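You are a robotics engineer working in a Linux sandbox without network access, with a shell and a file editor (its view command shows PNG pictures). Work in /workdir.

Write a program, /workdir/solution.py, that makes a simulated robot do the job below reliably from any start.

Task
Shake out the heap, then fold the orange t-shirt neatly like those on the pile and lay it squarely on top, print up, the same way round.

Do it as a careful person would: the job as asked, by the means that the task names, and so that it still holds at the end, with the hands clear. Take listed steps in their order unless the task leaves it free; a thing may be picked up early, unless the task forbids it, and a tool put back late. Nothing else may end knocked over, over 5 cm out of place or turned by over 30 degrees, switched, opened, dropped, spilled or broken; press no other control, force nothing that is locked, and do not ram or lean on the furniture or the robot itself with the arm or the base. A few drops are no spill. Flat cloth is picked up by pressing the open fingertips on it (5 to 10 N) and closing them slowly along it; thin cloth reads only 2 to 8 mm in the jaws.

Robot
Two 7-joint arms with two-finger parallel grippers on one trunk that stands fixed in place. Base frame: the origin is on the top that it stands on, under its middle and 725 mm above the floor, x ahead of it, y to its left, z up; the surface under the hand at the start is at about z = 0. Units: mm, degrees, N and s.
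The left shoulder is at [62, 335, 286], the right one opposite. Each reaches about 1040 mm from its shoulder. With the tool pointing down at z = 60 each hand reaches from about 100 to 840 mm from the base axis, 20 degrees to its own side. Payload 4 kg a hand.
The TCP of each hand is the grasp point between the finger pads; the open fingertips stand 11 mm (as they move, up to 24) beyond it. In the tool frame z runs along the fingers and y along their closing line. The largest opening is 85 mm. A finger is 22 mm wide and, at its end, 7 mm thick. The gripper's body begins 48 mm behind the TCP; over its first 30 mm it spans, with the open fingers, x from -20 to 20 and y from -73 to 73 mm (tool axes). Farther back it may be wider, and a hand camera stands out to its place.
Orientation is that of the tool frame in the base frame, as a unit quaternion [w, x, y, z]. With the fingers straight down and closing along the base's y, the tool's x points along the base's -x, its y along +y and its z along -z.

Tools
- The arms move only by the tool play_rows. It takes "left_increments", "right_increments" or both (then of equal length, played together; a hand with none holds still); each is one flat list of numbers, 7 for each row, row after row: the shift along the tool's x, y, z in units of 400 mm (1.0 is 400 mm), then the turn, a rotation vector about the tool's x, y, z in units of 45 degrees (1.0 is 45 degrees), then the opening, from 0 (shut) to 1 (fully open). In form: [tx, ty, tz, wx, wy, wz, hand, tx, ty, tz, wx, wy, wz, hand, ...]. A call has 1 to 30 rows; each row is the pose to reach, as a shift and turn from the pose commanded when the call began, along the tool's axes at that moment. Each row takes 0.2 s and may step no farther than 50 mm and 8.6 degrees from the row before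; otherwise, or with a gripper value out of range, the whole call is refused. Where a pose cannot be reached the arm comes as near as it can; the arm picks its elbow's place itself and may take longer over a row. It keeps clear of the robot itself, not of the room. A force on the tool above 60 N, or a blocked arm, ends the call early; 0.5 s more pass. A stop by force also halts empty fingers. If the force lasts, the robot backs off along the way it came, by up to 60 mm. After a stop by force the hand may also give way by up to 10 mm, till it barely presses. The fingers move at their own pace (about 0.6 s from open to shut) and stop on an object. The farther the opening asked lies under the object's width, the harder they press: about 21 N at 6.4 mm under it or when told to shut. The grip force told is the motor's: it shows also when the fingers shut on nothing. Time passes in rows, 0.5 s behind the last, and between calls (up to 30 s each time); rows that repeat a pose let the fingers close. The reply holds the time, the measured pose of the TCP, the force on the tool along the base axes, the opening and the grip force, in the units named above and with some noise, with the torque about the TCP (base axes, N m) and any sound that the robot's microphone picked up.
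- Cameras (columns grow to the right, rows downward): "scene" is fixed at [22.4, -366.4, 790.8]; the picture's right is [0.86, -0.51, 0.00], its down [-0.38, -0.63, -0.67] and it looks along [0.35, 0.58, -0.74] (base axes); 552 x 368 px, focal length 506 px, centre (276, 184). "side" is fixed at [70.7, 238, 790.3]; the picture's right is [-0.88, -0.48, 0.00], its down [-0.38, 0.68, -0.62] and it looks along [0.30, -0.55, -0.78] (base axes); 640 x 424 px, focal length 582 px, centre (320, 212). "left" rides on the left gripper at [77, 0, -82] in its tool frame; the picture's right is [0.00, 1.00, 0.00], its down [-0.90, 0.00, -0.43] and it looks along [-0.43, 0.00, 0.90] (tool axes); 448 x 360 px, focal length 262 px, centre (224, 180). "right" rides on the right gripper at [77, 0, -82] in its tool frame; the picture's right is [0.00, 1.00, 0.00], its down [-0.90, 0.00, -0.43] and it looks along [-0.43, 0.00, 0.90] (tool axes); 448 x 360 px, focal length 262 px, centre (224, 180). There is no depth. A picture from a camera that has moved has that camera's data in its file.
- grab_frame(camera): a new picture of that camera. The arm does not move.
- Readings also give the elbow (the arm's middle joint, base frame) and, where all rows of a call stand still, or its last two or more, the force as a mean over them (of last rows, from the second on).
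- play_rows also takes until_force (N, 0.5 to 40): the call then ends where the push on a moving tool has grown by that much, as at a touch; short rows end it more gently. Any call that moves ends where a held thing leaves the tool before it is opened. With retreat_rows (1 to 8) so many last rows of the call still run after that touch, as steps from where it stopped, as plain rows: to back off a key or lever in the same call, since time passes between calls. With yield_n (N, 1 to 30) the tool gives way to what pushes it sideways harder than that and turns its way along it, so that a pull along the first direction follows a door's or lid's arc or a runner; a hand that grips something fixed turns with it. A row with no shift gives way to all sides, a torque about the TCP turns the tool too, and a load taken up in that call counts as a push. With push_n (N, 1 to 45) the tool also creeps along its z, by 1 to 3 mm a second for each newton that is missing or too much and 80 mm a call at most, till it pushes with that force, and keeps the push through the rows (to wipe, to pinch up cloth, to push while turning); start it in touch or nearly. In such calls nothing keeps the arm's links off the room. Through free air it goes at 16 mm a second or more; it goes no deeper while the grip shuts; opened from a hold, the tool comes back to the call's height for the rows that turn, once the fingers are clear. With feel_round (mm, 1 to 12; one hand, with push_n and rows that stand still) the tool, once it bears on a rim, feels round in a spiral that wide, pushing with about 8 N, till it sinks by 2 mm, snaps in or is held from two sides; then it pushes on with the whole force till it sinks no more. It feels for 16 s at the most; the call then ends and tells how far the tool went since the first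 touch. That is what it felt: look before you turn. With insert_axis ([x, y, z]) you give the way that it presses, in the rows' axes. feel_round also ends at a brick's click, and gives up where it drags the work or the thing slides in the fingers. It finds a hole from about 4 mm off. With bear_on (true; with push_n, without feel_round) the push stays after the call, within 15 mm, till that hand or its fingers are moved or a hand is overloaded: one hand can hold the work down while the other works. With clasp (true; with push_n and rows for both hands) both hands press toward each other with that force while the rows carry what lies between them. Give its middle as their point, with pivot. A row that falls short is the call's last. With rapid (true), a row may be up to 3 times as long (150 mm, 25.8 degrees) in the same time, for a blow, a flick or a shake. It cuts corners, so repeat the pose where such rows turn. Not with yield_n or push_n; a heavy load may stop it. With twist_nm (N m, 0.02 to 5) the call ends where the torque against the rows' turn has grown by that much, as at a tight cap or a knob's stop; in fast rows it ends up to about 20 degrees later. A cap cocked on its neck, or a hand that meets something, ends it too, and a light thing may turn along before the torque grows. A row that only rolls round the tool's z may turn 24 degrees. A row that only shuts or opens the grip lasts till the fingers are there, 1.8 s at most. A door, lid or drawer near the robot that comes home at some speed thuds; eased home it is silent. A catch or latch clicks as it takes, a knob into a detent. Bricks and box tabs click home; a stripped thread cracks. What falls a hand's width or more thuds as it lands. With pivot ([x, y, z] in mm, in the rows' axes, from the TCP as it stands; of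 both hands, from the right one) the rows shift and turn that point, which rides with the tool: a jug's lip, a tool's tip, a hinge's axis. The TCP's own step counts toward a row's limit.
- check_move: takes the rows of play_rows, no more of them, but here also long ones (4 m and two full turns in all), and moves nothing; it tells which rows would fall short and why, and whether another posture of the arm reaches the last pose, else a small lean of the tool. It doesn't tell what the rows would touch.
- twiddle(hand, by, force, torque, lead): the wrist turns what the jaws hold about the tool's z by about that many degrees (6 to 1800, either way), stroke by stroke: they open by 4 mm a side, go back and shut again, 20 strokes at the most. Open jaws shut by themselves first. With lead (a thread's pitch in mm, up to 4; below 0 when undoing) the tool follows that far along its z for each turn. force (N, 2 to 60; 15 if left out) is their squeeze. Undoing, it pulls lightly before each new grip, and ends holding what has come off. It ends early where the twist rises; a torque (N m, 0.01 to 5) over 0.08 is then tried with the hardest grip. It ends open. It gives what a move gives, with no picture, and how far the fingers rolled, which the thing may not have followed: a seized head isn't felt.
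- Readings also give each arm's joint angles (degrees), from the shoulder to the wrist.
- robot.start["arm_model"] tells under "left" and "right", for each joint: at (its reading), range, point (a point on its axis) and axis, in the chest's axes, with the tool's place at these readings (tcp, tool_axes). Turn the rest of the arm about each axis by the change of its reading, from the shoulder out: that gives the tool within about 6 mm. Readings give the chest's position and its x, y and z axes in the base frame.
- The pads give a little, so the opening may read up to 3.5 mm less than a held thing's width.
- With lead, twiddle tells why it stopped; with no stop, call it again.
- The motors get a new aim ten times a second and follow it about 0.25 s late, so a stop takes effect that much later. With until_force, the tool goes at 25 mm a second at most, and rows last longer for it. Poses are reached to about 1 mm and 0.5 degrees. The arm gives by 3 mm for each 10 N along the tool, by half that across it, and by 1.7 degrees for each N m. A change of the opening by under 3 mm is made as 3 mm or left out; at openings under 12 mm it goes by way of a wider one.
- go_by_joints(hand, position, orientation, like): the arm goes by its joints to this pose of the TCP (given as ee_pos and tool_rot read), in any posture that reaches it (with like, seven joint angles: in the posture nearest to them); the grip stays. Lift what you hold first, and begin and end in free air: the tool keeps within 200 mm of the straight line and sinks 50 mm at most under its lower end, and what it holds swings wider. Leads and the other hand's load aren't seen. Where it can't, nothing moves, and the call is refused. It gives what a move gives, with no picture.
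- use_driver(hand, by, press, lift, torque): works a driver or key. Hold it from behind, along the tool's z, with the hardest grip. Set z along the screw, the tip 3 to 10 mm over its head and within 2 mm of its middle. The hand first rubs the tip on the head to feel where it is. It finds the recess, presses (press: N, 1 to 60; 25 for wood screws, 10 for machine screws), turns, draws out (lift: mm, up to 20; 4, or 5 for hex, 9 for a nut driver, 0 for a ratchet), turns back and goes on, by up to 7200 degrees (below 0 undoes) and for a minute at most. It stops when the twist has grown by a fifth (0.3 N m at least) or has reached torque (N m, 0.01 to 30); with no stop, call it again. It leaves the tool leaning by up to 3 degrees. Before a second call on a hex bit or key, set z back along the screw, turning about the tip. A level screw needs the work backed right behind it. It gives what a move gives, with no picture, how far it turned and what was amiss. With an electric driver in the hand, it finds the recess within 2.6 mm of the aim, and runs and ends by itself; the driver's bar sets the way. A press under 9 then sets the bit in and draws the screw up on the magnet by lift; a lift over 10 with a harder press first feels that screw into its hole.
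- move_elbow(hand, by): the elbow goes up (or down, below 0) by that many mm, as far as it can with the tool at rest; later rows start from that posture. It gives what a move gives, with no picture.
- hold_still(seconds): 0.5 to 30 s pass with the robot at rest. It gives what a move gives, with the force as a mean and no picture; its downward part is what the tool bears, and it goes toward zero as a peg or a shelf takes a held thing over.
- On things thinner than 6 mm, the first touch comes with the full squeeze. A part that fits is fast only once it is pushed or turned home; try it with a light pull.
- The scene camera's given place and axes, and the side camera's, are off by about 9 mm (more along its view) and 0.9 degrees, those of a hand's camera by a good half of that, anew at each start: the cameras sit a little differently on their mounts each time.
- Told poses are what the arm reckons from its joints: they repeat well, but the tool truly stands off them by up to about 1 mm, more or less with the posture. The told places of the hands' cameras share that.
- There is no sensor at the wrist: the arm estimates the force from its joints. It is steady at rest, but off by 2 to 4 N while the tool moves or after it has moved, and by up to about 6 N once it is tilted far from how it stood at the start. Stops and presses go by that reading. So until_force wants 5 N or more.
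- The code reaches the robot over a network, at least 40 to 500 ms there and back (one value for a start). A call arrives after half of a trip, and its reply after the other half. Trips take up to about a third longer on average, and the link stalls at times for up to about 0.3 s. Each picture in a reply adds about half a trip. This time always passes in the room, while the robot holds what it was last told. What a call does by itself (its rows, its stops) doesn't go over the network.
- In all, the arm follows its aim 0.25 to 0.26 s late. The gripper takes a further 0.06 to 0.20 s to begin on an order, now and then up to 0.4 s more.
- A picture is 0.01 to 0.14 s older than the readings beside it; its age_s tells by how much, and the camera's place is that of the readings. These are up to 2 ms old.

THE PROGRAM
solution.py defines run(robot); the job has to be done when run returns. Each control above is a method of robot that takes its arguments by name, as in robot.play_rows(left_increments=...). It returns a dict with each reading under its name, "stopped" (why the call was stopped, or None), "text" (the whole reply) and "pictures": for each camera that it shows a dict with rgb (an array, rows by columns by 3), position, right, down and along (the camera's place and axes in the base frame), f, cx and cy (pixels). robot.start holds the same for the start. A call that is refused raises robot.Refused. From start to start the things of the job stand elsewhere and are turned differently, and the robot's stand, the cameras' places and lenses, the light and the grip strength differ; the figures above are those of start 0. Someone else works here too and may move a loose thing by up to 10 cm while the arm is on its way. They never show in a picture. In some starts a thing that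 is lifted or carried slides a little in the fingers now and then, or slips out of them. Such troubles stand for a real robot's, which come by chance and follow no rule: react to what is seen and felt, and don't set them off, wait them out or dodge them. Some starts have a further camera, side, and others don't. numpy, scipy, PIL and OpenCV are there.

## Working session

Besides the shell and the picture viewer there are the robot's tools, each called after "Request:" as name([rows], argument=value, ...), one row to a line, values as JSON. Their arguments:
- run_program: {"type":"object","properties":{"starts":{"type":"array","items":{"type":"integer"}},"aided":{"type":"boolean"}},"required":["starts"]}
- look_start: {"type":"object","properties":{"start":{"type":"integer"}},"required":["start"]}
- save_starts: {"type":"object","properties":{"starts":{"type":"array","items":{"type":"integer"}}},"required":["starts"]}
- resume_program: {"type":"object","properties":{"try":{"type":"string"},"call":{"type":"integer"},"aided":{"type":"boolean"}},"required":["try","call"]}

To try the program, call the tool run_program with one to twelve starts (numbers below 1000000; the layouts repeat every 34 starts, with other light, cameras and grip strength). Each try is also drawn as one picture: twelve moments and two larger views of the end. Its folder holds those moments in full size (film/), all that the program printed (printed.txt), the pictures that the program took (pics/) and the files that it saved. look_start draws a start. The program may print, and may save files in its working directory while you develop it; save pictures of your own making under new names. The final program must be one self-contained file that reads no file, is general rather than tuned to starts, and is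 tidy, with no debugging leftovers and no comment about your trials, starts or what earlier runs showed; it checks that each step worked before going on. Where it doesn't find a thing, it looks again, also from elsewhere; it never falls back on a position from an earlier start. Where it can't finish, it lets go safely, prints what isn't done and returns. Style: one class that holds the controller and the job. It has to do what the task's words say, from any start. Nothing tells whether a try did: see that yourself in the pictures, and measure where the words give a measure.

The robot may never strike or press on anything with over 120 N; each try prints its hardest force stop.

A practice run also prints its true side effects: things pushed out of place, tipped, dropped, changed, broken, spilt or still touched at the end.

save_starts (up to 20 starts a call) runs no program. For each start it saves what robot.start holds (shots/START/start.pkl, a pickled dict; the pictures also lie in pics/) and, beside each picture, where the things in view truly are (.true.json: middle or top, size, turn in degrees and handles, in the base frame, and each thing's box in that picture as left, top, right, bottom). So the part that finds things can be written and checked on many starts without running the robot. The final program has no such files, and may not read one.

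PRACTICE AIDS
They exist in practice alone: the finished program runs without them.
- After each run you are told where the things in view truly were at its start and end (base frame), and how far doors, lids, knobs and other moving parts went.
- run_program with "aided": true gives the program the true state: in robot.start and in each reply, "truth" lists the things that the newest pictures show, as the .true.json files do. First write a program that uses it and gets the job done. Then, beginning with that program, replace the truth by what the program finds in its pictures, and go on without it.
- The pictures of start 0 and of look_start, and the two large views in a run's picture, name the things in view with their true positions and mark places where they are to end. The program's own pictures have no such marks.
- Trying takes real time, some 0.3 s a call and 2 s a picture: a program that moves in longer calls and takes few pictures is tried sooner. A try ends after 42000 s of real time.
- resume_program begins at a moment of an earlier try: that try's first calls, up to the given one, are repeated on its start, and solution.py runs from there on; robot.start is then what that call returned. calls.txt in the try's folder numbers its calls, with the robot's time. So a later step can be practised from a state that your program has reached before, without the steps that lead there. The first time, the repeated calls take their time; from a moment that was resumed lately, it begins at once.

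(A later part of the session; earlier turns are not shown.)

```bash
cd /workdir; sed -n 900,1330p dev/main.py
```

```text
    def fold_path(self, start, end, inset, tip, landing, steps):
        """An edge of the cloth is carried in an arc from one place to another."""
        line = ((start + end) / 2, bearing(end - start))
        reach, u = norm(end - start) / 2 - inset, np.linspace(0, 1, steps + 1)[1:]
        along = reach * (u - 0.5 - np.cos(np.pi * u) / 2) + OVERSHOOT * u
        height = 6 + (landing - 6) * u + FOLD_LIFT * reach * over(np.sin(np.pi * u)) ** 0.8
        grip = self.edge_grip(local(line, start), inset, tip)
        return self.laid_out(line, [grip] + [(0, y, z, 0, 2 * t) for y, z, t in zip(along, height, u)])

    def carry_paths(self, end, grips, length, hold):
        """The folded shirt is lifted at one end, turned over and laid on the pile, the other end first."""
        top, level = length + hold.drag, self.pile_height
        goal = (self.pile[0] + length / 2 * unit(self.pile[1] - hold.end), end[1] + wrap(self.pile[1] - hold.end - end[1]))
        pivot = self.shoulder[self.carrier(self.pile[0])][:2]
        shares = np.arange(4) / 4
        frames = list(zip(swung(pivot, world(end, (0, 0.75 * length)), world(goal, (0, -top)), shares), end[1] + shares * (goal[1] - end[1])))
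        paths = []
        for grip in grips:
            x, last = grip[0] + np.sign(grip[0]) * CARRY_TAUT, grip[1] + hold.inset / 2
            hang = length - last
            pick = self.laid_out(end, [self.edge_grip(grip, hold.inset, hold.tip), (x, 0.3 * hang, 0.5 * hang, 0, 0.25)])
            swing = [self.laid_out(frame, [(x, 0, hang + level + 30, 0, 0.6 + 0.1 * k)]) for k, frame in enumerate(frames)]
            lay = self.laid_out(goal, [(x, -y, z + level, 0, stage) for y, z, stage in (
                (top, hang + 15, 1), (top - 10, hang - 8, 1), (top - 0.45 * (top - last), 0.6 * hang, 1.4),
                (last + 0.17 * hang, 0.28 * hang, 1.85), (last, CARRY_LANDING, 2))])
            paths.append(np.concatenate([pick, *swing, lay]))
        return paths

    # ---- where to fold

    def pattern(self):
        """Points round the flat shirt and within it, in its own frame."""
        rim = np.concatenate([np.linspace(a, b, 8, endpoint=False) for a, b in zip(PATTERN, PATTERN[1:])])
        half = np.r_[rim, list(product((0.18, 0.53), (0.3, 0.6, 0.9, 1.2, 1.5)))] * self.pile_size
        return np.r_[half, half * [-1, 1]]

    def side_line(self, frame, side, widths):
        """The frame whose x axis is a side fold, heading for the shirt's middle."""
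        ends = np.c_[np.multiply(widths, side / 2), (0, 1.8)] * self.pile_size
        return world(frame, ends[0]), frame[1] + bearing(ends[1] - ends[0]) + 90 * (side - 1)

    def relay_cost(self, hem, frame, flip=False, edges=None):
        edges = np.array([(-0.74, 0), (0.74, 0)]) * self.pile_size if edges is None else edges
        return dear(self.share(self.relay_paths(hem, edges, INSET, frame, flip), HANGING, True)[1])

    def try_holds(self):
        """Finds the two best holds by which the arms can lay the folded shirt on the pile; one hand is the last resort."""
        for hold in HOLDS:
            grips = np.array([(1, 0), (-1, 0)]) * (np.c_[list(hold.margins)] - hold.widths[1] * self.pile_size[0] / 2)
            paths = self.carry_paths((self.pile[0], self.pile[1] - hold.end), grips, self.pile_size[1], hold)
            if len(self.usable_holds) < 2 and self.share([path[-5:] for path in paths], CARRYING)[1] < 12:
                self.usable_holds.append(hold)
        self.usable_holds.append(ONE_HANDED)

    def plan_carry(self, frame, cloth, rough=False, deeper=0):
        """The best way to carry the folded shirt to the pile: the cost, want of margin, ways, edges to pinch and hold."""
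        middle = world(frame, np.percentile(local(frame, cloth), (2, 98), axis=0).mean(0))
        best = (np.inf,)
        for hold in self.usable_holds:
            extra = hold.cost - self.usable_holds[0].cost
            if extra >= best[0]:
                break
            outward = unit(frame[1] + hold.end)
            reach = np.percentile((cloth - middle) @ outward, 99.5)
            end = (middle + reach * outward, frame[1] + hold.end + 180)
            x, y = local(end, cloth).T
            grips = corners(end, cloth, hold.margins) if hold.margins else np.array([(0, y[np.abs(x) < 6].min())])
            paths = self.carry_paths(end, grips, 2 * reach, hold._replace(inset=hold.inset + deeper))
            _, want, plan, hands = self.share(paths, CARRYING if hold.margins else BALANCING, rough)
            edges = {hand: (world(end, grip), -outward) for hand, grip in zip(hands, grips)}
            best = min(best, (dear(want) + extra, want, plan, edges, hold), key=lambda item: item[0])
        return best

    def packet(self, frame):
        """Points of the folded shirt as it will lie, if it lies flat on this frame."""
        points = np.array(list(product(np.linspace(-0.47, 0.47, 30), np.linspace(0.87, 1.85, 30))))
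        return world(frame, points * self.pile_size)

    def folding_costs(self, frame):
        """Step by step, what it costs the arms to lay a shirt on this frame, to fold it and to stack it."""
        (hem, _), (sleeve, level), (_, length) = PATTERN[[1, 4, -1]] * self.pile_size
        width = 0.94 * self.pile_size[0]
        grips = np.array([(-1, 0), (1, 0)]) * (width / 2 - 10)
        yield self.plan_carry(frame, self.packet(frame), True)[0]
        folds = [[((side * x, y), (side * (width - x), y)) for x, y in ((hem, 25), (sleeve, level))] for side in (-1, 1)]
        for moves in folds + [zip(grips, grips + [0, length - 20])]:
            yield dear(self.share([self.fold_path(*world(frame, move), INSET, 5, 15, 2) for move in moves], FOLDING, True)[1])
        yield self.relay_cost(frame, frame)

    def laying_outline(self):
        """The room that the shirt takes while it is laid flat, and the fingers beside it while it is folded."""
        outline = self.pattern()
        collar, hem = outline[:, 1] > 1.6 * self.pile_size[1], (outline[:, 1] == 0) & (np.abs(outline[:, 0]) < 0.55 * self.pile_size[0])
        sides = outline[(np.abs(outline[:, 0]) > 0.8 * self.pile_size[0]) & (outline[:, 1] < 45)]
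        return np.r_[outline, outline[collar] + [0, HEM_DRAG / 2], outline[hem] - [0, 24], sides + np.sign(sides) * [22, 0]]

    def choose_place(self, headings, outline, costs):
        """The frame on which this outline has room and the arms' costs (a generator for a frame) are least."""
        middle = outline.mean(0)

        def crowding(centres, heading):
            points = centres[:, None] + world((0, heading), outline - middle)
            room = np.minimum(lookup(self.space, points).min(1), -local(self.wall, points)[..., 1].max(1) - 20)
            return dear(over(12 - room) * 0.7) + 0.12 * over(45 - room) + 0.01 * norm(centres - [400, -40])

        def frame_at(centre, heading):
            return centre - world((0, heading), middle), heading

        def attempt(centre, heading):
            limit = tried[min(3, len(tried) - 1)][0] if len(tried) > 3 else np.inf
            total = crowding(centre[None], heading)[0]
            steps = costs(frame_at(centre, heading))
            while total < limit:
                cost = next(steps, None)
                if cost is None:
                    tried.append((total, centre, heading))
                    tried.sort(key=lambda item: item[0])
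                    return
                total += cost

        centres = np.array(list(product(range(130, 660, 15), range(-450, 400, 15))), float)
        seeds, tried = [], []
        for heading in headings:
            prior = crowding(centres, heading)
            for _ in range(3):
                k = prior.argmin()
                seeds.append((prior[k], centres[k], heading))
                prior[norm(centres - centres[k]) < 70] = np.inf
        seeds.sort(key=lambda seed: seed[0])
        for k in range(len(seeds) + 240):
            if k < len(seeds):
                attempt(*seeds[k][1:])
            else:
                hopeful = [seed for seed in seeds if seed[0] < tried[0][0] - 5]
                pool = (hopeful or tried[:4], tried[:4], hopeful or tried[:1], tried[:1])[k % 4]
                _, centre, heading = pool[self.random.integers(len(pool))]
                attempt(centre + self.random.normal(0, 14, 2), heading + self.random.normal(0, 6))
            if tried[0][0] < 3 + 0.05 * k:
                break
        return frame_at(*tried[0][1:])

    # ---- handling the cloth

    def edge_is_there(self, hand, edge, inward, slack):
        chart = flatten(self.picture(hand), 6)
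        inner, outer = (edge + inward * depth + np.array(list(product((-3, 0, 3), repeat=2))) for depth in (18, -slack))
        bare = (lookup(chart, inner) == MAT) | (lookup(chart, inner) == WOOD) & ~lookup(self.mat, inner)
        covered = np.isin(lookup(chart, outer), (CLOTH, WOOD)) & lookup(self.mat, outer)
        return bare.mean() < 0.5 and (not slack or covered.mean() < 0.5)

    def nip(self, edges, slide):
        """Presses the fingertips on the cloth and shuts them; if the hand slides, its inner finger stays in place."""
        shut, rows = np.array([0, 0, 0, 0, 0.2, 0.4, 0.6, 0.8, 1, 1, 1]), {}
        for hand, (_, inward) in edges.items():
            rows[hand] = np.tile(self.pose(hand), (len(shut), 1))
            rows[hand][:, :2] += shut[:, None] * inward * (self.opening[hand] / 2 if slide else 4)
            rows[hand][:, 6] *= (1 - shut) * (self.opening[hand] * (1 - shut) > 12)
        return self.play(rows, push_n=PRESS)

    @staticmethod
    def deepen(way, inward, flip):
        """Changes a way, so that both fingertips come down on the cloth and its edge still lands in the same place."""
        closing = attitude(way[2:])[:, :2, 1]
        closing *= np.sign(closing[0] @ inward) * (-1 if flip else 1)
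        way[3:, :2] += 18 * np.linspace(0, 1.2, len(closing)).clip(0, 1)[1:, None] * closing[1:]
        way[:3, :2] += 18 * inward
        way[:3, 4:6] -= (way[2, 4:6] @ inward) * inward
        way[:3, 6] = 36

    def pinch(self, plan, want, edges, check, slack=28, slide=True, flip=True, thickness=0.5):
        """Pinches the cloth at these edges (hand -> point, way in); tells whether all hands hold it, else they let go."""
        if want > CLEARANCE + 5:
            self.good_tilts.clear()
            return False
        for hand, (edge, inward) in edges.items():
            if slide and lookup(self.clutter, edge - 12 * inward) < 14:
                self.deepen(plan[hand], inward, flip)
        try:
            self.travel(plan)
        except RuntimeError:
            self.good_tilts.clear()
            return False
        arrived = self.move({hand: plan[hand][1:2] for hand in edges})
        if arrived and (not check or all(self.edge_is_there(hand, *edges[hand], slack) for hand in edges)):
            if self.move({hand: [drawn_back(plan[hand][2], by) for by in (22, 8, 0)] for hand in edges}) and self.nip(edges, slide):
                missed = {hand: edge for hand, edge in edges.items() if self.now[hand + "_grip_width"] < 1.35}
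                if (not missed or self.nip_deeper(plan, missed, flip)) and self.holds(edges, thickness):
                    return True
        self.let_go(edges)
        return False

    def nip_deeper(self, plan, edges, flip):
        """Pinches once more, farther in."""
        ways = {}
        for hand, (_, inward) in edges.items():
            self.deepen(plan[hand], inward, flip)
            ways[hand] = [drawn_back(self.pose(hand), 25)] + [drawn_back(plan[hand][2], by) for by in (25, 25, 8, 0)]
        return self.move(ways) and self.nip(edges, False)

    def let_go(self, hands):
        """Opens the fingers and draws the hands back and up."""
        ways = {}
        for hand in hands:
            here = np.r_[self.pose(hand)[:6], max(self.opening[hand], AJAR)]
            ways[hand] = [here, drawn_back(here, 40), drawn_back(here, 40) + RAISED]
        self.move(ways)

    def lay(self, ways, legs=(3, -2), turn_back=False):
        """Carries the cloth along these ways and lets it go; tells whether nothing slipped or stopped the hands.

        They halt between the legs. After a slip they go on, unless they are to turn back; after any other stop
        they go back the way they came.
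        """
        done = all(self.move({hand: way[first:last] for hand, way in ways.items()}, 34) for first, last in zip(legs, legs[1:]))
        if not done:
            reached = 2 + sum(norm(way[2:-2, :3] - self.pose(hand)[:3]) for hand, way in ways.items()).argmin()
            onward = "left the tool" in self.now["stopped"] and not turn_back
            rest = {hand: way[min(reached + 1, len(way) - 3):-2] if onward else np.array(way[max(reached - 1, 2):1:-1])
                    for hand, way in ways.items()}
            for way in rest.values():
                way[:, 6] = 0
                way[-1, 2] += 6
            self.move(rest, 34)
        done = done and self.holds(ways)
        self.let_go(ways)
        return done

    def shake(self, heading):
        swing = np.r_[45 * unit(heading), 20, 0, 0, 0, 0]
        beats = np.array([0, 1, 1, -1, -1, 1, 1, -1, -1, 0])[:, None]
        self.play({hand: self.pose(hand) + beats * swing for hand in HANDS}, rapid=True)

    # ---- the job

    def shake_out(self, place, attempt, frame=None):
        """Lifts the cloth by its sleeves (if it has no frame, by two far tips), shakes it and lays it out."""
        rim = cv2.convexHull(self.cloth.astype(np.float32))[:, 0].astype(float)
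        if frame is not None:
            ends = rim[(local(frame, rim) @ [[-1, 1], [0.1, 0.1]]).argmax(0)]
        elif len(self.cloth) * CELL ** 2 < 1.3 * self.pile_size.prod() or attempt % 3 == 2:
            ends = rim[list(np.unravel_index(norm(rim[:, None] - rim).argmax(), (len(rim),) * 2))]
        else:
            tips = cv2.approxPolyDP(rim.astype(np.float32), 22, True)[:, 0].astype(float)
            ends = np.roll(tips, 1 - norm(tips - np.roll(tips, 1, 0)).argmax(), 0)[:2]
        ends = ends[np.argsort(local(self.wall, ends)[:, 0])]
        line = unit(bearing(ends[0] - ends[1]))
        tips = []
        for end, outward in zip(ends, (line, -line)):
            tip = self.cloth[((self.cloth - end) @ outward > -30) & (norm(self.cloth - end) < 55)].mean(0)
            tips.append(tip + outward * ((end - tip) @ outward))
        tips, inset, hang = np.array(tips), CUFF_INSET + 5 * (attempt % 3), 285 if frame is None else 335

        def costs(frame):
            yield dear(self.share(self.shake_paths(tips, inset, hang, frame), HANGING, True)[1])
            yield min(self.relay_cost(frame, place), self.relay_cost(frame, frame) + 15)

        outline = self.pattern()[self.pattern()[:, 1] < 1.3 * self.pile_size[1]]
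        outline[outline[:, 1] == 0, 1] -= CUFF_DRAG / 2
        frame = self.choose_place(range(105, 256, 15), outline, costs)
        _, want, plan, hands = self.share(self.shake_paths(tips, inset, hang, frame), HANGING)
        if not self.pinch(plan, want, dict(zip(hands, zip(tips, (-line, line)))), attempt < 3, slack=0, slide=False):
            self.see_shirt(self.cloth, 10)
            return False
        self.move({hand: way[3:5] for hand, way in plan.items()})
        self.move({hand: way[5:6] for hand, way in plan.items()}, step=12, until_force=7)
        held = self.holds(HANDS)
        for hand, way in plan.items():
            way[6:, :2] += self.pose(hand)[:2] - way[5, :2]
        self.shake(frame[1])
        self.lay(plan, (6, -2))
        for hand in HANDS:
            if not self.squint[hand].any():
                self.calibrate(hand, world(frame, outline).mean(0))
        self.see_shirt(world(frame, outline))
        return held

    def relay(self, hem, half, place, attempt):
        """Lifts the shirt by its hem and lays it flat on its front; tells whether it could be brought to this place."""
        x, y = local(hem, self.cloth).T
        edges = np.array([(at, y[np.abs(x - at) < 11].min()) for at in (22 - half, half - 22)])
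        inset, flip, frame = INSET + 2 + 4 * (attempt % 3), self.print_up, place

        def costs(stop):
            yield self.relay_cost(hem, stop, flip, edges)
            yield self.relay_cost(stop, place)

        if min(self.relay_cost(hem, place, flip, edges) for _ in range(3)) > dear(18):
            frame = self.choose_place(range(0, 360, 15), self.laying_outline(), costs)
        _, want, plan, hands = self.share(self.relay_paths(hem, edges, inset, frame, flip), HANGING)
        if not self.pinch(plan, want, {hand: (world(hem, edge), unit(hem[1])) for hand, edge in zip(hands, edges)}, attempt < 5, flip=flip):
            self.see_shirt(self.cloth)
            return False
        self.lay(plan)
        self.see_shirt(world(frame, self.pattern()))
        return frame is place

    def spread(self, place):
        """Shakes the shirt out and lays it flat on its front at this place; gives its frame and length."""
        self.see_shirt(self.cloth, 10)
        shaken = laid = False
        for attempt in range(9):
            hem = self.find_hem() if shaken else None
            if hem is None:
                shaken, laid = self.shake_out(place, attempt) or shaken, False
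                continue
            frame, length = self.align(hem[0])
            if laid and not self.print_up and self.collar_shows(frame):
                if self.lies_flat(frame, length, 3 * attempt):
                    return frame, length
                self.shake_out(place, attempt, frame)
                laid = False
            else:
                laid = self.relay(*hem, place, attempt)
        raise RuntimeError("the shirt doesn't come to lie flat")

    def overhang(self, line, bands):
        """In each band along a fold line, the farthest edge (x, y) of the cloth that is still behind it."""
        x, y = local(line, self.cloth).T
        edges = []
        for low, high in np.sort(bands):
            band = (x > low) & (x < high)
            if band.any() and y[band].min() < -30:
                edges.append((x[band & (y < y[band].min() + 8)].mean(), y[band].min()))
        return edges

    def turn_over(self, choices, inset, tip, landing, attempt):
        """Carries edges of the cloth over by the first choice of moves (start, end) that is within reach."""
        best = (np.inf,)
        for moves in choices:
            paths = [self.fold_path(start, end, inset + 3 * attempt, tip, landing, 6) for start, end in moves]
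            best = min(best, (*self.share(paths, FOLDING)[1:], moves, paths), key=lambda item: item[0])
            if best[0] < 10:
                break
        want, plan, hands, moves, paths = best
        edges = {hand: (move[0], unit(path[0, 3])) for hand, move, path in zip(hands, moves, paths)}
        if self.pinch(plan, want, edges, attempt < 2, slack=40):
            self.lay({hand: plan[hand] for hand in hands})
        self.see_shirt(self.cloth, 0.6 * landing)

    def fold_side(self, frame, length, side, widths):
        """Folds one side in, held at the hem and the sleeve; tells whether nothing is left beyond the fold."""
        line, hem = self.side_line(frame, side, widths), min(self.ends(frame, [0.72 * side * self.pile_size[0]])[0, 0], 25)
        bands = [side * np.array([(hem + low, hem + low + 22), (0.55 * length, high * length)])
                 for low, high in ((10, 0.9), (10, 0.72), (36, 0.66))]
        for attempt in range(4):
            if not self.overhang(line, bands[0]):
                break
            choices = [[world(line, [(x, y), (x, -y)]) for x, y in self.overhang(line, band)] for band in bands]
            self.turn_over(filter(None, choices), INSET, EDGE_TIP, 10, attempt)
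        return not self.overhang(line, bands[0])

    def fold_up(self, frame):
        """Folds the hem up to the shoulders; tells whether it stays there."""
        for attempt in range(5):
            y = local(frame, self.cloth)[:, 1]
            if np.ptp(y) < self.pile_size[1] + 50 or attempt == 4:
                return np.ptp(y) < self.pile_size[1] + 50
            starts = corners(frame, self.cloth, 8)
            ends = np.c_[starts[:, 0] - starts[:, 0].mean(), [y.max() - HEM_SHORT] * 2]
            self.turn_over([list(zip(world(frame, starts), world(frame, ends)))], HALF_INSET, HALF_TIP, 20, attempt)

    def stack(self, frame):
        """Lays the folded shirt on the pile; tells whether it got there, or came undone."""
        for attempt in range(4):
            if not self.is_oblong() or abs(np.ptp(local(frame, self.cloth)[:, 1]) - self.pile_size[1]) > 40:
                return False
            self.study_pile(self.pile[0])
            _, want, plan, edges, _ = self.plan_carry(frame, self.cloth, deeper=4 * attempt)
            held = self.pinch(plan, want, edges, attempt < 2, slack=50, thickness=ALL_LAYERS - 0.4 * attempt ** 2)
            if held and self.lay({hand: plan[hand] for hand in edges}, (3, -6, -2), turn_back=True):
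                return True
            self.see_shirt(self.cloth, 12)
        return False

    def lies_neatly(self):
        """Tells whether the shirt lies on the pile, within its edges, with the print where the pile's is."""
        for height in (380, 450):
            picture, = self.look_at({self.carrier(self.pile[0]): np.r_[self.pile[0], self.pile_height]}, height)
            seen = printed_patch(picture, self.pile_height + 15, self.pile[0])
            if seen is not None:
                points, printed = seen
                aside, along = np.abs(local(self.pile, printed).mean(0) - local(self.pile, self.pile_print).mean(0))
                turn = np.abs(wrap(2 * (axis_of(printed) - axis_of(self.pile_print)))) / 2
                if self.off_pile(points).max() < 30 and aside < 25 and along < 45 and turn < 15 and len(printed) > 0.75 * len(self.pile_print):
                    return True
        return False

    def take_back(self, place):
        """Lifts a shirt that lies badly off the pile and lets it down on the free place."""
        hand, middle = self.carrier(self.pile[0]), world(place, self.pattern()).mean(0)
        pivot = self.shoulder[hand][:2]
        for spot in world(self.pile, [(0, 20), (0, -50), (45, 70), (-45, 70)]):
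            arc = swung(pivot, spot, middle, np.linspace(0, 1, 5))
            rows = [(*spot, self.pile_height + 25, 0, 0, 50)] + [(*point, 450, 0, 1) for point in arc] + [(*middle, 40, 0, 2)]
            path = self.laid_out((np.zeros(2), 90), rows)
            path[:, 3] = np.unwrap(bearing(path[:, :2] - pivot), period=360) + 90
            _, want, plan = self.fit({hand: path}, HANGING, 8)
            if self.pinch(plan, want, {hand: (spot, np.zeros(2))}, False, slide=False):
                self.lay({hand: plan[hand]})
                self.cloth = world(place, self.pattern())
                return
        raise RuntimeError("it lies badly there and can't be taken off again")

    def work(self):
        self.survey()
        self.try_holds()
        place = self.choose_place(self.pile[1] + np.arange(90, 271, 15), self.laying_outline(), self.folding_costs)
        for attempt in range(ATTEMPTS):
            frame, length = self.spread(place)
            hold = self.plan_carry(frame, self.packet(frame))[-1]
            if all(self.fold_side(frame, length, side, hold.widths) for side in (-1, 1)) and self.is_oblong():
                frame, _ = self.align(frame, folded=True)
                if self.fold_up(frame) and self.stack(frame):
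                    if self.lies_neatly():
                        return
                    if attempt < ATTEMPTS - 1:
                        self.take_back(place)
        raise RuntimeError("its folds don't stay")

    def run(self):
        try:
            self.work()
        except (RuntimeError, self.robot.Refused) as trouble:
            print("Not done: the shirt isn't neatly on the pile, because", trouble)
            shut = [hand for hand in HANDS if self.opening[hand] < AJAR]
            if shut:
                self.let_go(shut)


def run(robot):
    ShirtFolder(robot).run()
```

```bash
cd /workdir; cat dev/wrap.py; cat dev/build.sh; cat dev/variants0.py; cat dev/allmock.sh; cat dev/ed.py; diff <(sed -n '/^# ---- dev/,$p' dev/solution_022_devbuild.py) /dev/null | head -5; tail -80 dev/solution_022_devbuild.py
```

```text
# ======== DEV
import re, os, time, traceback, sys, pickle
STATE = 'opening wall space mat sill things clutter pile pile_size pile_top pile_height pile_print cloth print_up squint'.split()
VARIANTS = {}; RESUME = None
def run(robot):
    mock = hasattr(type(robot), 'mock')
    st = robot.mock if mock else int((re.findall(r'start(\d+)', os.getcwd()) or [0])[0])
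    out = sys.stdout if mock else open('log.txt', 'w'); t0 = time.time()
    globals().update(VARIANTS.get(st, {})); globals().update(VARIANTS.get('all', {}))
    resumed = not mock and robot.start['time'] > 1
    if resumed: robot.start.setdefault('arm_model', pickle.load(open(f'/workdir/shots/{st}/start.pkl', 'rb'))['arm_model'])
    job = ShirtFolder(robot); truth = {}; calls = []
    class Spy:
        Refused = robot.Refused
        def __getattr__(self, name):
            def call(**k):
                r = getattr(robot, name)(**k); calls.append((name, k, {a: b for a, b in r.items() if a not in ('pictures', 'arm_model')})); return r
            return call
    if not mock: job.robot = Spy()
    def say(*a): print(f"[{time.time()-t0:4.0f} {job.now['time']:5.1f}]", *a, file=out, flush=True)
    say(st, {k: (v[0] if k == "HOLDS" else v[2] if k == "CARRYING" else v) for k, v in VARIANTS.get(st, {}).items()})
    def R(x):
        if isinstance(x, dict): return {k: R(v) for k, v in x.items()}
        if isinstance(x, (tuple, list)): return [R(v) for v in x]
        if isinstance(x, np.ndarray): return np.round(x).astype(int).tolist() if x.size < 12 else '..'
        return round(float(x)) if isinstance(x, (float, np.floating)) else x
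    def spy(name, show):
        f = getattr(job, name)
        def g(*a, **k):
            r = f(*a, **k); s = show(r, *a, **k)
            if s is not None: say(name, s)
            return r
        setattr(job, name, g)
    grab = robot.grab_frame; shots = []; squints = []
    def picture(hand):
        r = grab(camera=hand); shots.append(hand)
        for t in r.get('truth') or []:
            if t['name'] == 'orange t-shirt' or t['name'].startswith('folded') and t['centre'][2] > 28: truth[t['name'][0]] = t
        p = r['pictures'][hand]; squints.append(job.squint[hand].tolist())
        return job.corrected(hand, p) if not mock else dict(p, cx=p['cx'] + job.squint[hand][0], cy=p['cy'] + job.squint[hand][1])
    job.picture = picture
    W = lambda: [job.now[h + '_grip_width'] for h in HANDS]
    def T():
        t = truth.get('o'); return '' if t is None else f"T own{R([c[:2] for c in t['own_corners']])} neck{R(t['neck'])} open{t['lies_open']} top{t['top_z']}"
    def note(r, rows, **k):
        l = [x[:150] for x in job.now['text'].split('\n') if 'stopped' in x or 'reach' in x or 'leant' in x or 'sound' in x.lower() or 'thud' in x]
        return l or None
    spy('play', note)
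    spy('swing', lambda r, h, q: (h, r, R(np.abs(job.joints(h) - q).max())))
    spy('route', lambda r, e, d: None if len(r) < 3 and job.route_margin(r) > 16 else ([''.join(h[0] for h in l) for l in r], R(job.route_margin(r))))
    route = job.route
    def guarded(ends, d):
        try: return route(ends, d)
        except RuntimeError:
            say('STUCK', [(h, R(job.joints(h)), R(q), R(job.ease(h, job.joints(h))[0]), R(job.ease(h, q)[0])) for h, q in ends.items()])
            pickle.dump(({k: v for k, v in job.now.items() if k != 'pictures'}, ends, job.arm, {k: v for k, v in vars(job).items() if k in STATE}), open(f'stuck{st}.pkl', 'wb')); raise
    job.route = guarded
    spy('study_pile', lambda r, n: (R(job.pile), R(job.pile_size), R(job.pile_height), 'T', 'f' in truth and (truth['f']['centre'], truth['f']['yaw'] + 90)))
    spy('survey', lambda r: ('wall', R(job.wall[0] @ unit(job.wall[1])), R(job.wall[1])))
    spy('choose_place', lambda r, hd, o, c: (R(world(r, o.mean(0))), R(r[1]), 'room', R(lookup(job.space, world(r, o)).min()), R(list(c(r))), 'n', 0))
    def tilt(p, e): return f'l{p[4:6] @ e:.0f}p{abs(p[4:6] @ left_of(e)):.0f}'
    def shut():
        c = [c for c in calls[-2:] if 'push_n' in c[1]]
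        return [(c[0][2][h + '_grip_width'], round(c[0][2][h + '_ee_pos'][2])) for h in HANDS] if c else None
    spy('pinch', lambda r, plan, want, edges, *a, **k: (r, 'want', R(want), shut(), {h[0]: (R(e[0]), tilt(plan[h][2], e[1]), R(norm(plan[h][-3, 4:6]))) for h, e in edges.items()}, len(calls)))
    spy('try_holds', lambda r: [h[:2] for h in job.usable_holds])
    spy('feel_pile', lambda r: R(job.pile_height))
    spy('nip_deeper', lambda r, plan, edges, flip: (list(edges), r, W()))
    spy('plan_carry', lambda r, f, c, rough=False, **k: None if rough else (R(r[1]), r[-1].end, r[-1].margins, 'size', R(np.ptp(local(f, c), axis=0))))
    spy('lies_neatly', lambda r: r)
    spy('take_back', lambda r, p: '')
    spy('calibrate', lambda r, h, m: (h, np.round(job.squint[h], 1).tolist()))
    spy('collar_shows', lambda r, *a: None if r else 'no')
    spy('edge_is_there', lambda r, *a: None if r else a[0] + ' NO')
    spy('shake', lambda r, h: (W(), 'span', R(norm(job.pose('left')[:3] - job.pose('right')[:3]))))
    spy('lay', lambda r, *a, **k: None if r else 'LOST')
    def seen(r, *a):
        np.save(f'cloth{len(shots)}.npy', job.cloth.astype('f4')) if not mock else None
        if not mock: pickle.dump({k: v for k, v in vars(job).items() if k in STATE}, open(f'state{len(calls)}.pkl', 'wb'))
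        return f"#{len(shots)} c{len(calls)} area {len(job.cloth) * CELL ** 2 / 1000:.0f} print {job.print_up} " + T()
    spy('see_shirt', seen)
    spy('find_hem', lambda r: str(R(r)))
    spy('align', lambda r, f, **k: [[R(r[0][0]), round(float(r[0][1]), 1)], R(r[1])])
    spy('is_oblong', lambda r: None if r else 'NO')
    spy('deepen', lambda r, *a: '')
    spy('lies_flat', lambda r, *a: r)
    spy('fold_side', lambda r, *a: r)
    def charted(r, p):
        if not mock or os.environ.get('CHART'): cv2.imwrite(f'space{st}.png', np.clip(128 + job.space * 2, 0, 255).astype('u1')[::-1, ::-1])
    spy('chart_table', charted)
    def film(tag):
        for cam in ('scene', 'side'):
            try: cv2.imwrite(f'shot_{tag}_{cam}.png', grab(camera=cam)['pictures'][cam]['rgb'][..., ::-1])
            except Exception: pass
    job.film = film
    extra(job, say, spy, truth, R, T)
    if resumed:
        vars(job).update(pickle.load(open('/workdir/runs/' + RESUME['state'], 'rb'))); job.work = lambda: RESUME['go'](job)
    try:
        job.run()
    except Exception:
        say(traceback.format_exc()[-900:]); print('crash')
    if not mock: pickle.dump(squints, open('squints.pkl', 'wb')); pickle.dump(calls, open('calls.pkl', 'wb'))
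    say('end', T(), truth.get('o', {}).get('corners'))
#!/bin/bash
cd /workdir; cat dev/main.py dev/wrap.py dev/variants.py > solution.py
def extra(job, say, spy, truth, R, T):
    if hasattr(type(job.robot), 'mock'):
        from why import why
        p = job.pinch
        def pinch(plan, want, *a, **k):
            if want > 6: say('why', why(job, plan))
            return p(plan, want, *a, **k)
        job.pinch = pinch
if os.environ.get('V'): VARIANTS['all'] = eval('dict(' + os.environ['V'] + ')')
#!/bin/bash
# runs the mock on the given layouts (default all), two at a time
mkdir -p /tmp/m; L=${@:-$(seq 0 33)}
echo $L | tr ' ' '\n' | OMP_NUM_THREADS=1 OPENBLAS_NUM_THREADS=1 xargs -P2 -I{} sh -c 'python3 /workdir/dev/mock2.py {} > /tmp/m/{}.log 2>&1'
for s in $L; do echo -n "$s: "; grep -E "choose_place|pinch|why|Not done|Error|route|False, " /tmp/m/$s.log | sed -E "s/^\[[^]]*\] //; s/pinch \(True, 'want', ([0-9]+).*/w\1/; s/choose_place \((.*), 'n', .*/(\1)/; s/'//g; s/, /,/g; s/route \((.*)\)/R\1/" | tr '\n' ' '; tail -1 /tmp/m/$s.log | cut -c1-12; done
class Ed:
    def __init__(s,f='/workdir/dev/main.py'): s.f=f; s.s=open(f).read()
    def sub(s,a,b,all=False):
        assert a in s.s,a
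        assert all or s.s.count(a)==1,('many',a)
        s.s=s.s.replace(a,b)
    def block(s,start,end,new):
        i=s.s.index(start); j=s.s.index(end,i); s.s=s.s[:i]+new+s.s[j:]
    def save(s): open(s.f,'w').write(s.s)
            say('STUCK', [(h, R(job.joints(h)), R(q), R(job.ease(h, job.joints(h))[0]), R(job.ease(h, q)[0])) for h, q in ends.items()])
            pickle.dump(({k: v for k, v in job.now.items() if k != 'pictures'}, ends, job.arm, {k: v for k, v in vars(job).items() if k in STATE}), open(f'stuck{st}.pkl', 'wb')); raise
    job.route = guarded
    spy('study_pile', lambda r, n: (R(job.pile), R(job.pile_size), R(job.pile_height), 'T', 'f' in truth and (truth['f']['centre'], truth['f']['yaw'] + 90)))
    spy('survey', lambda r: ('wall', R(job.wall[0] @ unit(job.wall[1])), R(job.wall[1])))
    spy('choose_place', lambda r, hd, o, c: (R(world(r, o.mean(0))), R(r[1]), 'room', R(lookup(job.space, world(r, o)).min()), R(list(c(r))), 'n', 0))
    def tilt(p, e): return f'l{p[4:6] @ e:.0f}p{abs(p[4:6] @ left_of(e)):.0f}'
    def shut():
        c = [c for c in calls[-2:] if 'push_n' in c[1]]
        return [(c[0][2][h + '_grip_width'], round(c[0][2][h + '_ee_pos'][2])) for h in HANDS] if c else None
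    spy('pinch', lambda r, plan, want, edges, *a, **k: (r, 'want', R(want), shut(), {h[0]: (R(e[0]), tilt(plan[h][2], e[1]), R(norm(plan[h][-3, 4:6]))) for h, e in edges.items()}, len(calls)))
    spy('try_holds', lambda r: [h[:2] for h in job.usable_holds])
    spy('feel_pile', lambda r: R(job.pile_height))
    spy('nip_deeper', lambda r, plan, edges, flip: (list(edges), r, W()))
    spy('plan_carry', lambda r, f, c, rough=False, **k: None if rough else (R(r[1]), r[-1].end, r[-1].margins, 'size', R(np.ptp(local(f, c), axis=0))))
    spy('lies_neatly', lambda r: r)
    spy('take_back', lambda r, p: '')
    spy('calibrate', lambda r, h, m: (h, np.round(job.squint[h], 1).tolist()))
    spy('collar_shows', lambda r, *a: None if r else 'no')
    spy('edge_is_there', lambda r, *a: None if r else a[0] + ' NO')
    spy('shake', lambda r, h: (W(), 'span', R(norm(job.pose('left')[:3] - job.pose('right')[:3]))))
    spy('lay', lambda r, *a, **k: None if r else 'LOST')
    def seen(r, *a):
        np.save(f'cloth{len(shots)}.npy', job.cloth.astype('f4')) if not mock else None
        if not mock: pickle.dump({k: v for k, v in vars(job).items() if k in STATE}, open(f'state{len(calls)}.pkl', 'wb'))
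        return f"#{len(shots)} c{len(calls)} area {len(job.cloth) * CELL ** 2 / 1000:.0f} print {job.print_up} " + T()
    spy('see_shirt', seen)
    spy('find_hem', lambda r: str(R(r)))
    spy('align', lambda r, f, **k: [[R(r[0][0]), round(float(r[0][1]), 1)], R(r[1])])
    spy('is_oblong', lambda r: None if r else 'NO')
    spy('deepen', lambda r, *a: '')
    spy('lies_flat', lambda r, *a: r)
    spy('fold_side', lambda r, *a: r)
    def charted(r, p):
        if not mock or os.environ.get('CHART'): cv2.imwrite(f'space{st}.png', np.clip(128 + job.space * 2, 0, 255).astype('u1')[::-1, ::-1])
    spy('chart_table', charted)
    def film(tag):
        for cam in ('scene', 'side'):
            try: cv2.imwrite(f'shot_{tag}_{cam}.png', grab(camera=cam)['pictures'][cam]['rgb'][..., ::-1])
            except Exception: pass
    job.film = film
    extra(job, say, spy, truth, R, T)
    if resumed:
        vars(job).update(pickle.load(open('/workdir/runs/' + RESUME['state'], 'rb'))); job.work = lambda: RESUME['go'](job)
    try:
        job.run()
    except Exception:
        say(traceback.format_exc()[-900:]); print('crash')
    if not mock: pickle.dump(squints, open('squints.pkl', 'wb')); pickle.dump(calls, open('calls.pkl', 'wb'))
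    say('end', T(), truth.get('o', {}).get('corners'))
def extra(job, say, spy, truth, R, T):
    if hasattr(type(job.robot), 'mock'):
        from why import why
        p = job.pinch
        def pinch(plan, want, *a, **k):
            if want > 6: say('why', why(job, plan))
            return p(plan, want, *a, **k)
        job.pinch = pinch
if os.environ.get('V'): VARIANTS['all'] = eval('dict(' + os.environ['V'] + ')')
def V(m, **k):
    hold = {a: k.pop(a) for a in list(k) if a in Hold._fields}
    k['HOLDS'] = [BY_FOLD._replace(margins=(m, m), **hold), BY_FOLD._replace(margins=(12, 12), cost=25, **hold)]; k['ATTEMPTS'] = 1
    return k
extra0 = extra
def extra(job, say, spy, truth, R, T):
    extra0(job, say, spy, truth, R, T)
    def study(r):
        say('T', T())
    pic = job.picture
    def picture(hand):
        p = pic(hand); job.last = p; return p
    job.picture = picture
    neat = job.lies_neatly
    def after():
        r = neat(); seen = printed_patch(job.last, job.pile_height + 15, job.pile[0])
        if not hasattr(type(job.robot), 'mock'): pickle.dump((job.last, job.pile, truth), open('end0.pkl', 'wb'))
        say('shot', seen and (R(local(job.pile, seen[0]).min(0)), R(local(job.pile, seen[0]).max(0)), R(local(job.pile, seen[1]).mean(0))))
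        return r
    job.lies_neatly = after
VARIANTS.update({284: V(40), 288: V(40), 290: V(40, inset=42, tip=4), 300: V(40, HALT=(3, -2)), 285: V(40), 303: V(48), 292: V(26), 296: V(26, inset=42, tip=4), 302: V(26), 273: V(26), 305: V(12, inset=40), 298: V(12, inset=40, tip=4)})
```

```bash
cd /workdir; ls runs | grep -E "^02[0-4]" | tr '\n' ' '; echo; ls runs/024_start311 runs/024_start311/pics | head -70; grep -n "UPRIGHT" -A3 runs/021_start262/solution.py | head -30; sed -n '/def stroke/,/def take_back/p' runs/021_start262/solution.py
```

```text
020_start207 020_start208 020_start213 020_start214 020_start215 020_start218 020_start221 020_start223 020_start226 020_start231 020_start234 020_start235 021_start239 021_start249 021_start250 021_start254 021_start256 021_start258 021_start260 021_start262 021_start266 021_start267 021_start268 021_start271 022_start273 022_start284 022_start285 022_start288 022_start290 022_start292 022_start296 022_start298 022_start300 022_start302 022_start303 022_start305 024_start308 024_start309 024_start310 024_start311 024_start312 024_start313 024_start314 024_start315 024_start316 024_start317 024_start318 024_start319 
runs/024_start311:
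calls.txt
film.png
printed.txt
solution.py
1445:UPRIGHT = np.array([(0, 1, 0.5, 0), (-5, 5, 0, 0.3), (-15, 15, 0, 0.2), (-2, 2, 0, 0.5), (-15, 15, 0, 0.2), (-2, 2, 0, 0.5), (-15, 15, 0, 0.2), (-2, 2, 0, 0.5)]).T
1446-extra0 = extra
1447-def extra(job, say, spy, truth, R, T):
1448-    extra0(job, say, spy, truth, R, T)
--
1471:        _, want, plan, hands = job.share([job.laid_out(job.pile, rows)], UPRIGHT)
1472-        say('stroke', R(want), hands)
1473-        if want < 15:
1474-            job.travel(plan); way = plan[hands[0]]; way[:, 6] = rows[0][5]
    def stroke(rows):
        _, want, plan, hands = job.share([job.laid_out(job.pile, rows)], UPRIGHT)
        say('stroke', R(want), hands)
        if want < 15:
            job.travel(plan); way = plan[hands[0]]; way[:, 6] = rows[0][5]
            job.move({hands[0]: way[1:2]}); job.move({hands[0]: way[2:]}, 14)
    def after():
        r = neat(); seen = shot(0)
        if seen is None or not POST: return True
        x = local(job.pile, seen[0])[:, 0]; z = job.pile_height; off = local(job.pile, seen[1]).mean(0)[0]
        if POST == 1:
            first = 1 if x.max() > -x.min() else -1
            for k, s in enumerate((first, -first)):
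                if (s * x).max() > 96 or k == 0:
                    stroke([(s * a, 55, b, 0, 1, 60) for a, b in ((142, z - 2), (125, z - 2), (98, z - 2), (120, z + 5))]); seen = shot(k + 1) or seen
                    x = local(job.pile, seen[0])[:, 0]
        else:
            d = -np.sign(off) * max(15, 1.6 * abs(off))
            stroke([(off + a, 45, b, 90, 1, 60) for a, b in ((0, z + 30), (0, z - 1 + 3 * (POST - 2)), (d, z - 1 + 3 * (POST - 2)), (d, z + 30))]); shot(1)
        return True
    job.lies_neatly = after
VARIANTS.update({250: V(FILM=1, POST=1), 254: V(inset=15, POST=2), 256: V(tip=5, POST=1), 258: V(drag=85, POST=3), 266: V(drag=30, FILM=1, POST=1), 271: V(inset=15, tip=5, POST=2),
    249: V(HEM_SHORT=14, POST=1), 262: V(HALT=(3, -2), POST=3), 267: V(widths=(0.88, 0.8), POST=1), 268: V(lean=-15, POST=2), 239: V(FILM=1, POST=1), 260: V(POST=1)})ls: cannot access 'runs/024_start311/pics': No such file or directory
```

```bash
cd /workdir; sed -n '/^def V(/,$p' runs/021_start262/solution.py; for d in runs/021_*; do echo $d; grep -E "shot|stroke|tidy|push|lies_neatly" $d/log.txt | cut -c1-230; done; cat dev/hold3.py; cat dev/skew.py; cat dev/t024.py
```

```text
def V(lean=None, **k):
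    hold = {a: k.pop(a) for a in list(k) if a in Hold._fields}
    k['HOLDS'] = [h._replace(**hold) if h.end else h for h in HOLDS]; k['ATTEMPTS'] = 1
    if lean is not None:
        k['CARRYING'] = CARRYING.copy(); k['CARRYING'][2, 7] = lean
    return k
FILM = POST = 0
UPRIGHT = np.array([(0, 1, 0.5, 0), (-5, 5, 0, 0.3), (-15, 15, 0, 0.2), (-2, 2, 0, 0.5), (-15, 15, 0, 0.2), (-2, 2, 0, 0.5), (-15, 15, 0, 0.2), (-2, 2, 0, 0.5)]).T
extra0 = extra
def extra(job, say, spy, truth, R, T):
    extra0(job, say, spy, truth, R, T)
    mock = hasattr(type(job.robot), 'mock')
    lay, move, neat = job.lay, job.move, job.lies_neatly
    def filmed(ways, legs=(3, -2), turn_back=False):
        if not (turn_back and FILM) or mock: return lay(ways, legs, turn_back)
        n = [0]
        def mv(w, step=42, **k):
            r = move(w, step, **k); n[0] += 1
            if n[0] <= 3:
                job.film(n[0])
                for h in HANDS: cv2.imwrite(f'shot_{n[0]}_{h}.png', job.picture(h)['rgb'][..., ::-1])
            return r
        job.move = mv
        r = lay(ways, (3, -7, -4, -2), True); job.move = move
        return r
    job.lay = filmed
    def shot(tag):
        p, = job.look_at({job.carrier(job.pile[0]): np.r_[job.pile[0], job.pile_height]}, 380)
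        if not mock: pickle.dump((p, job.pile, truth), open(f'end{tag}.pkl', 'wb'))
        seen = printed_patch(p, job.pile_height + 15, job.pile[0])
        say('shot', tag, seen and (R(local(job.pile, seen[0]).min(0)), R(local(job.pile, seen[0]).max(0)), R(local(job.pile, seen[1]).mean(0))), T())
        return seen
    def stroke(rows):
        _, want, plan, hands = job.share([job.laid_out(job.pile, rows)], UPRIGHT)
        say('stroke', R(want), hands)
        if want < 15:
            job.travel(plan); way = plan[hands[0]]; way[:, 6] = rows[0][5]
            job.move({hands[0]: way[1:2]}); job.move({hands[0]: way[2:]}, 14)
    def after():
        r = neat(); seen = shot(0)
        if seen is None or not POST: return True
        x = local(job.pile, seen[0])[:, 0]; z = job.pile_height; off = local(job.pile, seen[1]).mean(0)[0]
        if POST == 1:
            first = 1 if x.max() > -x.min() else -1
            for k, s in enumerate((first, -first)):
                if (s * x).max() > 96 or k == 0:
                    stroke([(s * a, 55, b, 0, 1, 60) for a, b in ((142, z - 2), (125, z - 2), (98, z - 2), (120, z + 5))]); seen = shot(k + 1) or seen
                    x = local(job.pile, seen[0])[:, 0]
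        else:
            d = -np.sign(off) * max(15, 1.6 * abs(off))
            stroke([(off + a, 45, b, 90, 1, 60) for a, b in ((0, z + 30), (0, z - 1 + 3 * (POST - 2)), (d, z - 1 + 3 * (POST - 2)), (d, z + 30))]); shot(1)
        return True
    job.lies_neatly = after
VARIANTS.update({250: V(FILM=1, POST=1), 254: V(inset=15, POST=2), 256: V(tip=5, POST=1), 258: V(drag=85, POST=3), 266: V(drag=30, FILM=1, POST=1), 271: V(inset=15, tip=5, POST=2),
    249: V(HEM_SHORT=14, POST=1), 262: V(HALT=(3, -2), POST=3), 267: V(widths=(0.88, 0.8), POST=1), 268: V(lean=-15, POST=2), 239: V(FILM=1, POST=1), 260: V(POST=1)})
runs/021_start239
runs/021_start249
[6639 326.6] lies_neatly True
[6642 327.5] shot 0 ([-109, -111], [109, 120], [-9, -16]) T own[[291, -345], [452, -384], [402, -377], [438, -442]] neck[377, -344, 49] open0.3 top84.0
[6642 327.5] stroke 0 ('right',)
[6700 337.6] shot 1 ([-110, -111], [104, 120], [-9, -16]) T own[[291, -345], [451, -383], [402, -377], [438, -442]] neck[377, -344, 49] open0.3 top84.0
[6701 337.6] stroke 0 ('right',)
[6757 347.8] shot 2 ([-108, -111], [108, 119], [-6, -16]) T own[[293, -348], [454, -385], [405, -379], [441, -444]] neck[381, -345, 49] open0.3 top84.0
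runs/021_start250
[6785 320.8] lies_neatly True
[6791 323.4] shot 0 ([-115, -105], [105, 120], [-5, -12]) T own[[407, -352], [575, -457], [486, -432], [466, -374]] neck[517, -391, 48] open0.31 top85.0
[6791 323.4] stroke 0 ('right',)
[6868 341.6] shot 1 ([-97, -106], [112, 121], [2, -12]) T own[[413, -355], [581, -464], [493, -438], [472, -378]] neck[525, -398, 48] open0.31 top85.0
[6869 341.6] stroke 0 ('right',)
[6949 356.3] shot 2 ([-106, -109], [102, 118], [-8, -15]) T own[[409, -354], [569, -456], [484, -433], [462, -374]] neck[515, -392, 48] open0.31 top85.0
runs/021_start254
[7422 415.4] lies_neatly True
[7431 418.7] shot 0 ([-105, -104], [100, 119], [-11, -17]) T own[[364, -275], [486, -395], [361, -359], [456, -398]] neck[441, -340, 49] open0.27 top85.0
[7431 418.7] stroke 0 ('right',)
[7543 437.1] shot 1 ([-101, -104], [102, 122], [-4, -16]) T own[[364, -277], [490, -397], [365, -361], [461, -401]] neck[450, -345, 49] open0.27 top84.0
runs/021_start256
[6879 317.8] lies_neatly True
[6882 318.9] shot 0 ([-93, -103], [107, 119], [-13, -4]) T own[[421, -329], [472, -412], [464, -372], [428, -439]] neck[454, -339, 46] open0.28 top84.0
[6883 318.9] stroke 0 ('right',)
[6974 332.3] shot 1 ([-93, -102], [105, 120], [-13, -4]) T own[[421, -329], [472, -412], [465, -372], [428, -439]] neck[454, -338, 45] open0.27 top84.0
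runs/021_start258
runs/021_start260
[7516 394.6] lies_neatly True
[7520 395.9] shot 0 ([-113, -112], [113, 129], [-2, -14]) T own[[248, -455], [250, -662], [232, -554], [244, -561]] neck[279, -585, 46] open0.32 top82.0
[7520 395.9] stroke 0 ('right',)
[7581 412.4] shot 1 ([-88, -115], [128, 126], [13, -18]) T own[[248, -460], [243, -676], [229, -568], [241, -575]] neck[275, -602, 46] open0.33 top81.0
[7581 412.4] stroke 0 ('right',)
[7633 428.3] shot 2 ([-108, -116], [111, 125], [-1, -18]) T own[[246, -454], [244, -662], [228, -553], [240, -560]] neck[275, -585, 46] open0.32 top81.0
runs/021_start262
[6521 328.5] lies_neatly True
[6526 329.7] shot 0 ([-118, -107], [118, 126], [-8, -11]) T own[[279, -299], [437, -444], [366, -370], [337, -343]] neck[384, -344, 46] open0.33 top80.0
[6526 329.7] stroke 0 ('right',)
[6671 344.6] shot 1 ([-116, -108], [121, 126], [-3, -9]) T own[[283, -299], [434, -445], [370, -373], [345, -341]] neck[391, -348, 45] open0.33 top80.0
runs/021_start266
[7001 338.8] lies_neatly True
[7005 339.8] shot 0 ([-99, -105], [108, 128], [11, 16]) T own[[309, -284], [445, -385], [341, -335], [373, -285]] neck[435, -326, 29] open0.32 top83.0
[7005 339.8] stroke 0 ('right',)
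[7078 353.9] shot 1 ([-109, -105], [104, 130], [10, 16]) T own[[309, -284], [444, -385], [340, -334], [373, -285]] neck[435, -326, 29] open0.31 top83.0
[7079 353.9] stroke 0 ('left',)
[7180 371.9] shot 2 ([-103, -105], [109, 128], [13, 16]) T own[[311, -283], [446, -387], [343, -335], [375, -286]] neck[437, -329, 27] open0.31 top83.0
runs/021_start267
[8957 440.4] lies_neatly True
[8961 441.7] shot 0 ([-92, -107], [85, 114], [-4, -7]) T own[[396, -324], [459, -389], [346, -356], [438, -429]] neck[444, -337, 49] open0.25 top87.0
[8962 441.7] stroke 0 ('right',)
[9017 456.8] shot 1 ([-92, -107], [85, 114], [-4, -8]) T own[[396, -324], [459, -389], [346, -356], [438, -429]] neck[444, -337, 49] open0.25 top87.0
runs/021_start268
[6610 335.5] lies_neatly False
[6614 337.0] shot 0 ([-117, -113], [135, 124], [-12, -13]) T own[[362, -314], [539, -403], [543, -366], [469, -344]] neck[471, -323, 48] open0.34 top81.0
[6615 337.0] stroke 0 ('right',)
[6716 350.9] shot 1 ([-113, -112], [127, 124], [0, -11]) T own[[368, -309], [548, -408], [554, -370], [480, -350]] neck[484, -328, 48] open0.34 top81.0
runs/021_start271
[7185 315.2] lies_neatly True
[7189 316.2] shot 0 ([-93, -105], [92, 120], [-7, -2]) T own[[428, -311], [485, -404], [437, -397], [436, -446]] neck[484, -339, 48] open0.27 top84.0
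[7190 316.2] stroke 0 ('right',)
[7305 332.4] shot 1 ([-95, -104], [91, 122], [-3, 0]) T own[[431, -310], [488, -404], [438, -399], [439, -446]] neck[490, -341, 42] open0.27 top84.0
from hold2 import *
for st in map(int,sys.argv[1:]):
    j=job(st); P=j.pile; d=j.robot.duster; print(st,P[0].round(),round(P[1]),'duster',None if d is None else local(P,d).round().tolist())
    hold=M.BY_FOLD._replace(margins=(20,20))
    for short,aside in eval(os.environ['S']):
        j.pile=(world(P,(aside,short)),P[1])
        grips = np.array([(1, 0), (-1, 0)]) * (np.c_[list(hold.margins)] - hold.widths[1] * j.pile_size[0] / 2)
        paths = j.carry_paths((j.pile[0], j.pile[1] - hold.end), grips, j.pile_size[1], hold)
        c,w,plan,h=j.share([p[-5:] for p in paths],M.CARRYING); e=M.unit(j.pile[1]-hold.end)
        print('  ',short,aside,f'c{c:.0f} w{w:.0f}',h[0],tl(plan,2,e),'|',tl(plan,-3,e),why(j,plan),flush=True)
import sys,re,glob,pickle,cv2,numpy as np
sys.path.insert(0,'/workdir/dev')
from main import *
for d in sorted(glob.glob(f'/workdir/runs/{sys.argv[1]}_start*')):
    C=pickle.load(open(d+'/calls.pkl','rb')); p,pile,_=pickle.load(open(d+'/end0.pkl','rb'))
    k=max(i for i,c in enumerate(C) if 'push_n' in c[1]); j=k
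    while C[j+1][2]['left_grip_width']<15: j+=1
    out=[]
    for i in range(k,j+1):
        r=C[i][2]; tip={}; A={}
        for h in HANDS:
            A[h]=Rotation.from_quat(np.roll(r[h+'_tool_rot'],-1)).as_matrix(); tip[h]=np.array(r[h+'_ee_pos'])+24*A[h][:,2]
        if i==k: order=None
        e=tip['right']-tip['left']; w=norm(e); e/=w; n=np.r_[left_of(e[:2]),0]
        s=f'z{tip["left"][2]:3.0f} w{w:3.0f} dz{tip["right"][2]-tip["left"][2]:2.0f}'
        for h in HANDS:
            z=A[h][:,2]; y=A[h][:,1]
            s+=f' {h[0]}(p{np.degrees(np.arcsin(z@e)):3.0f} l{np.degrees(np.arctan2(z@n,-z[2])):3.0f} y{np.degrees(np.arcsin(y@e*np.sign(y@n))):3.0f})'
        out.append(s)
    seen=printed_patch(p,62,pile[0]); pr=seen[1]
    T=local(pile,np.array([tip[h][:2] for h in HANDS]))
    print(d[-3:],'turn',round(float(wrap(2*(axis_of(pr)-pile[1]+90))/2),1),'off',np.round(local(pile,pr).mean(0)),'tips',np.round(T).tolist(),'grip',[C[k][2][h+'_grip_width'] for h in HANDS])
    for s in (out[0],out[-2],out[-1]): print('     ',s)
import numpy as np
T={308:((342,-412,-42),(333,-420),[(364,-318),(431,-376),(317,-374),(367,-433)],(409,-343)),
309:((109,-513,-92),(94,-529),[(196,-414),(118,-608),(139,-617),(144,-529)],(213,-542)),
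310:((458,-536,-75),(452,-539),[(538,-477),(550,-568),(487,-520),(478,-582)],(556,-498)),
311:((222,-163,-92),(210,-158),[(298,-109),(286,-220),(243,-166),(232,-210)],(330,-142)),
312:((550,-541,-46),(546,-550),[(565,-454),(635,-527),(552,-486),(602,-563)],(634,-468)),
313:((219,-165,-87),(204,-168),[(289,-84),(283,-229),(238,-108),(262,-223)],(320,-167)),
314:((381,-509,-33),(366,-518),[(332,-403),(454,-496),(392,-504),(434,-517)],(436,-420)),
315:((325,-567,-67),(316,-573),[(348,-448),(419,-564),(369,-533),(353,-608)],(418,-522)),
316:((397,-362,-42),(388,-368),[(409,-251),(477,-326),(379,-319),(442,-381)],(458,-280)),
317:((358,-428,-18),(348,-440),[(337,-341),(419,-360),(316,-383),(418,-425)],(369,-329)),
318:((452,-484,-32),(440,-494),[(457,-402),(528,-436),(422,-436),(419,-465)],(502,-398)),
319:((203,-618,-91),(200,-622),[(292,-567),(298,-682),(250,-606),(228,-672)],(310,-638))}
if __name__=='__main__':
  for s,(p,m,c,n) in T.items():
    a=np.radians(p[2]); R=np.array([[np.cos(a),np.sin(a)],[-np.sin(a),np.cos(a)]]); L=lambda q:np.round((np.array(q)-p[:2])@R.T).astype(int).tolist()
    print(s,'mid',L(m),'neck',L(n),'hem',L(c[:2]),'cuffs',L(c[2:]))
```

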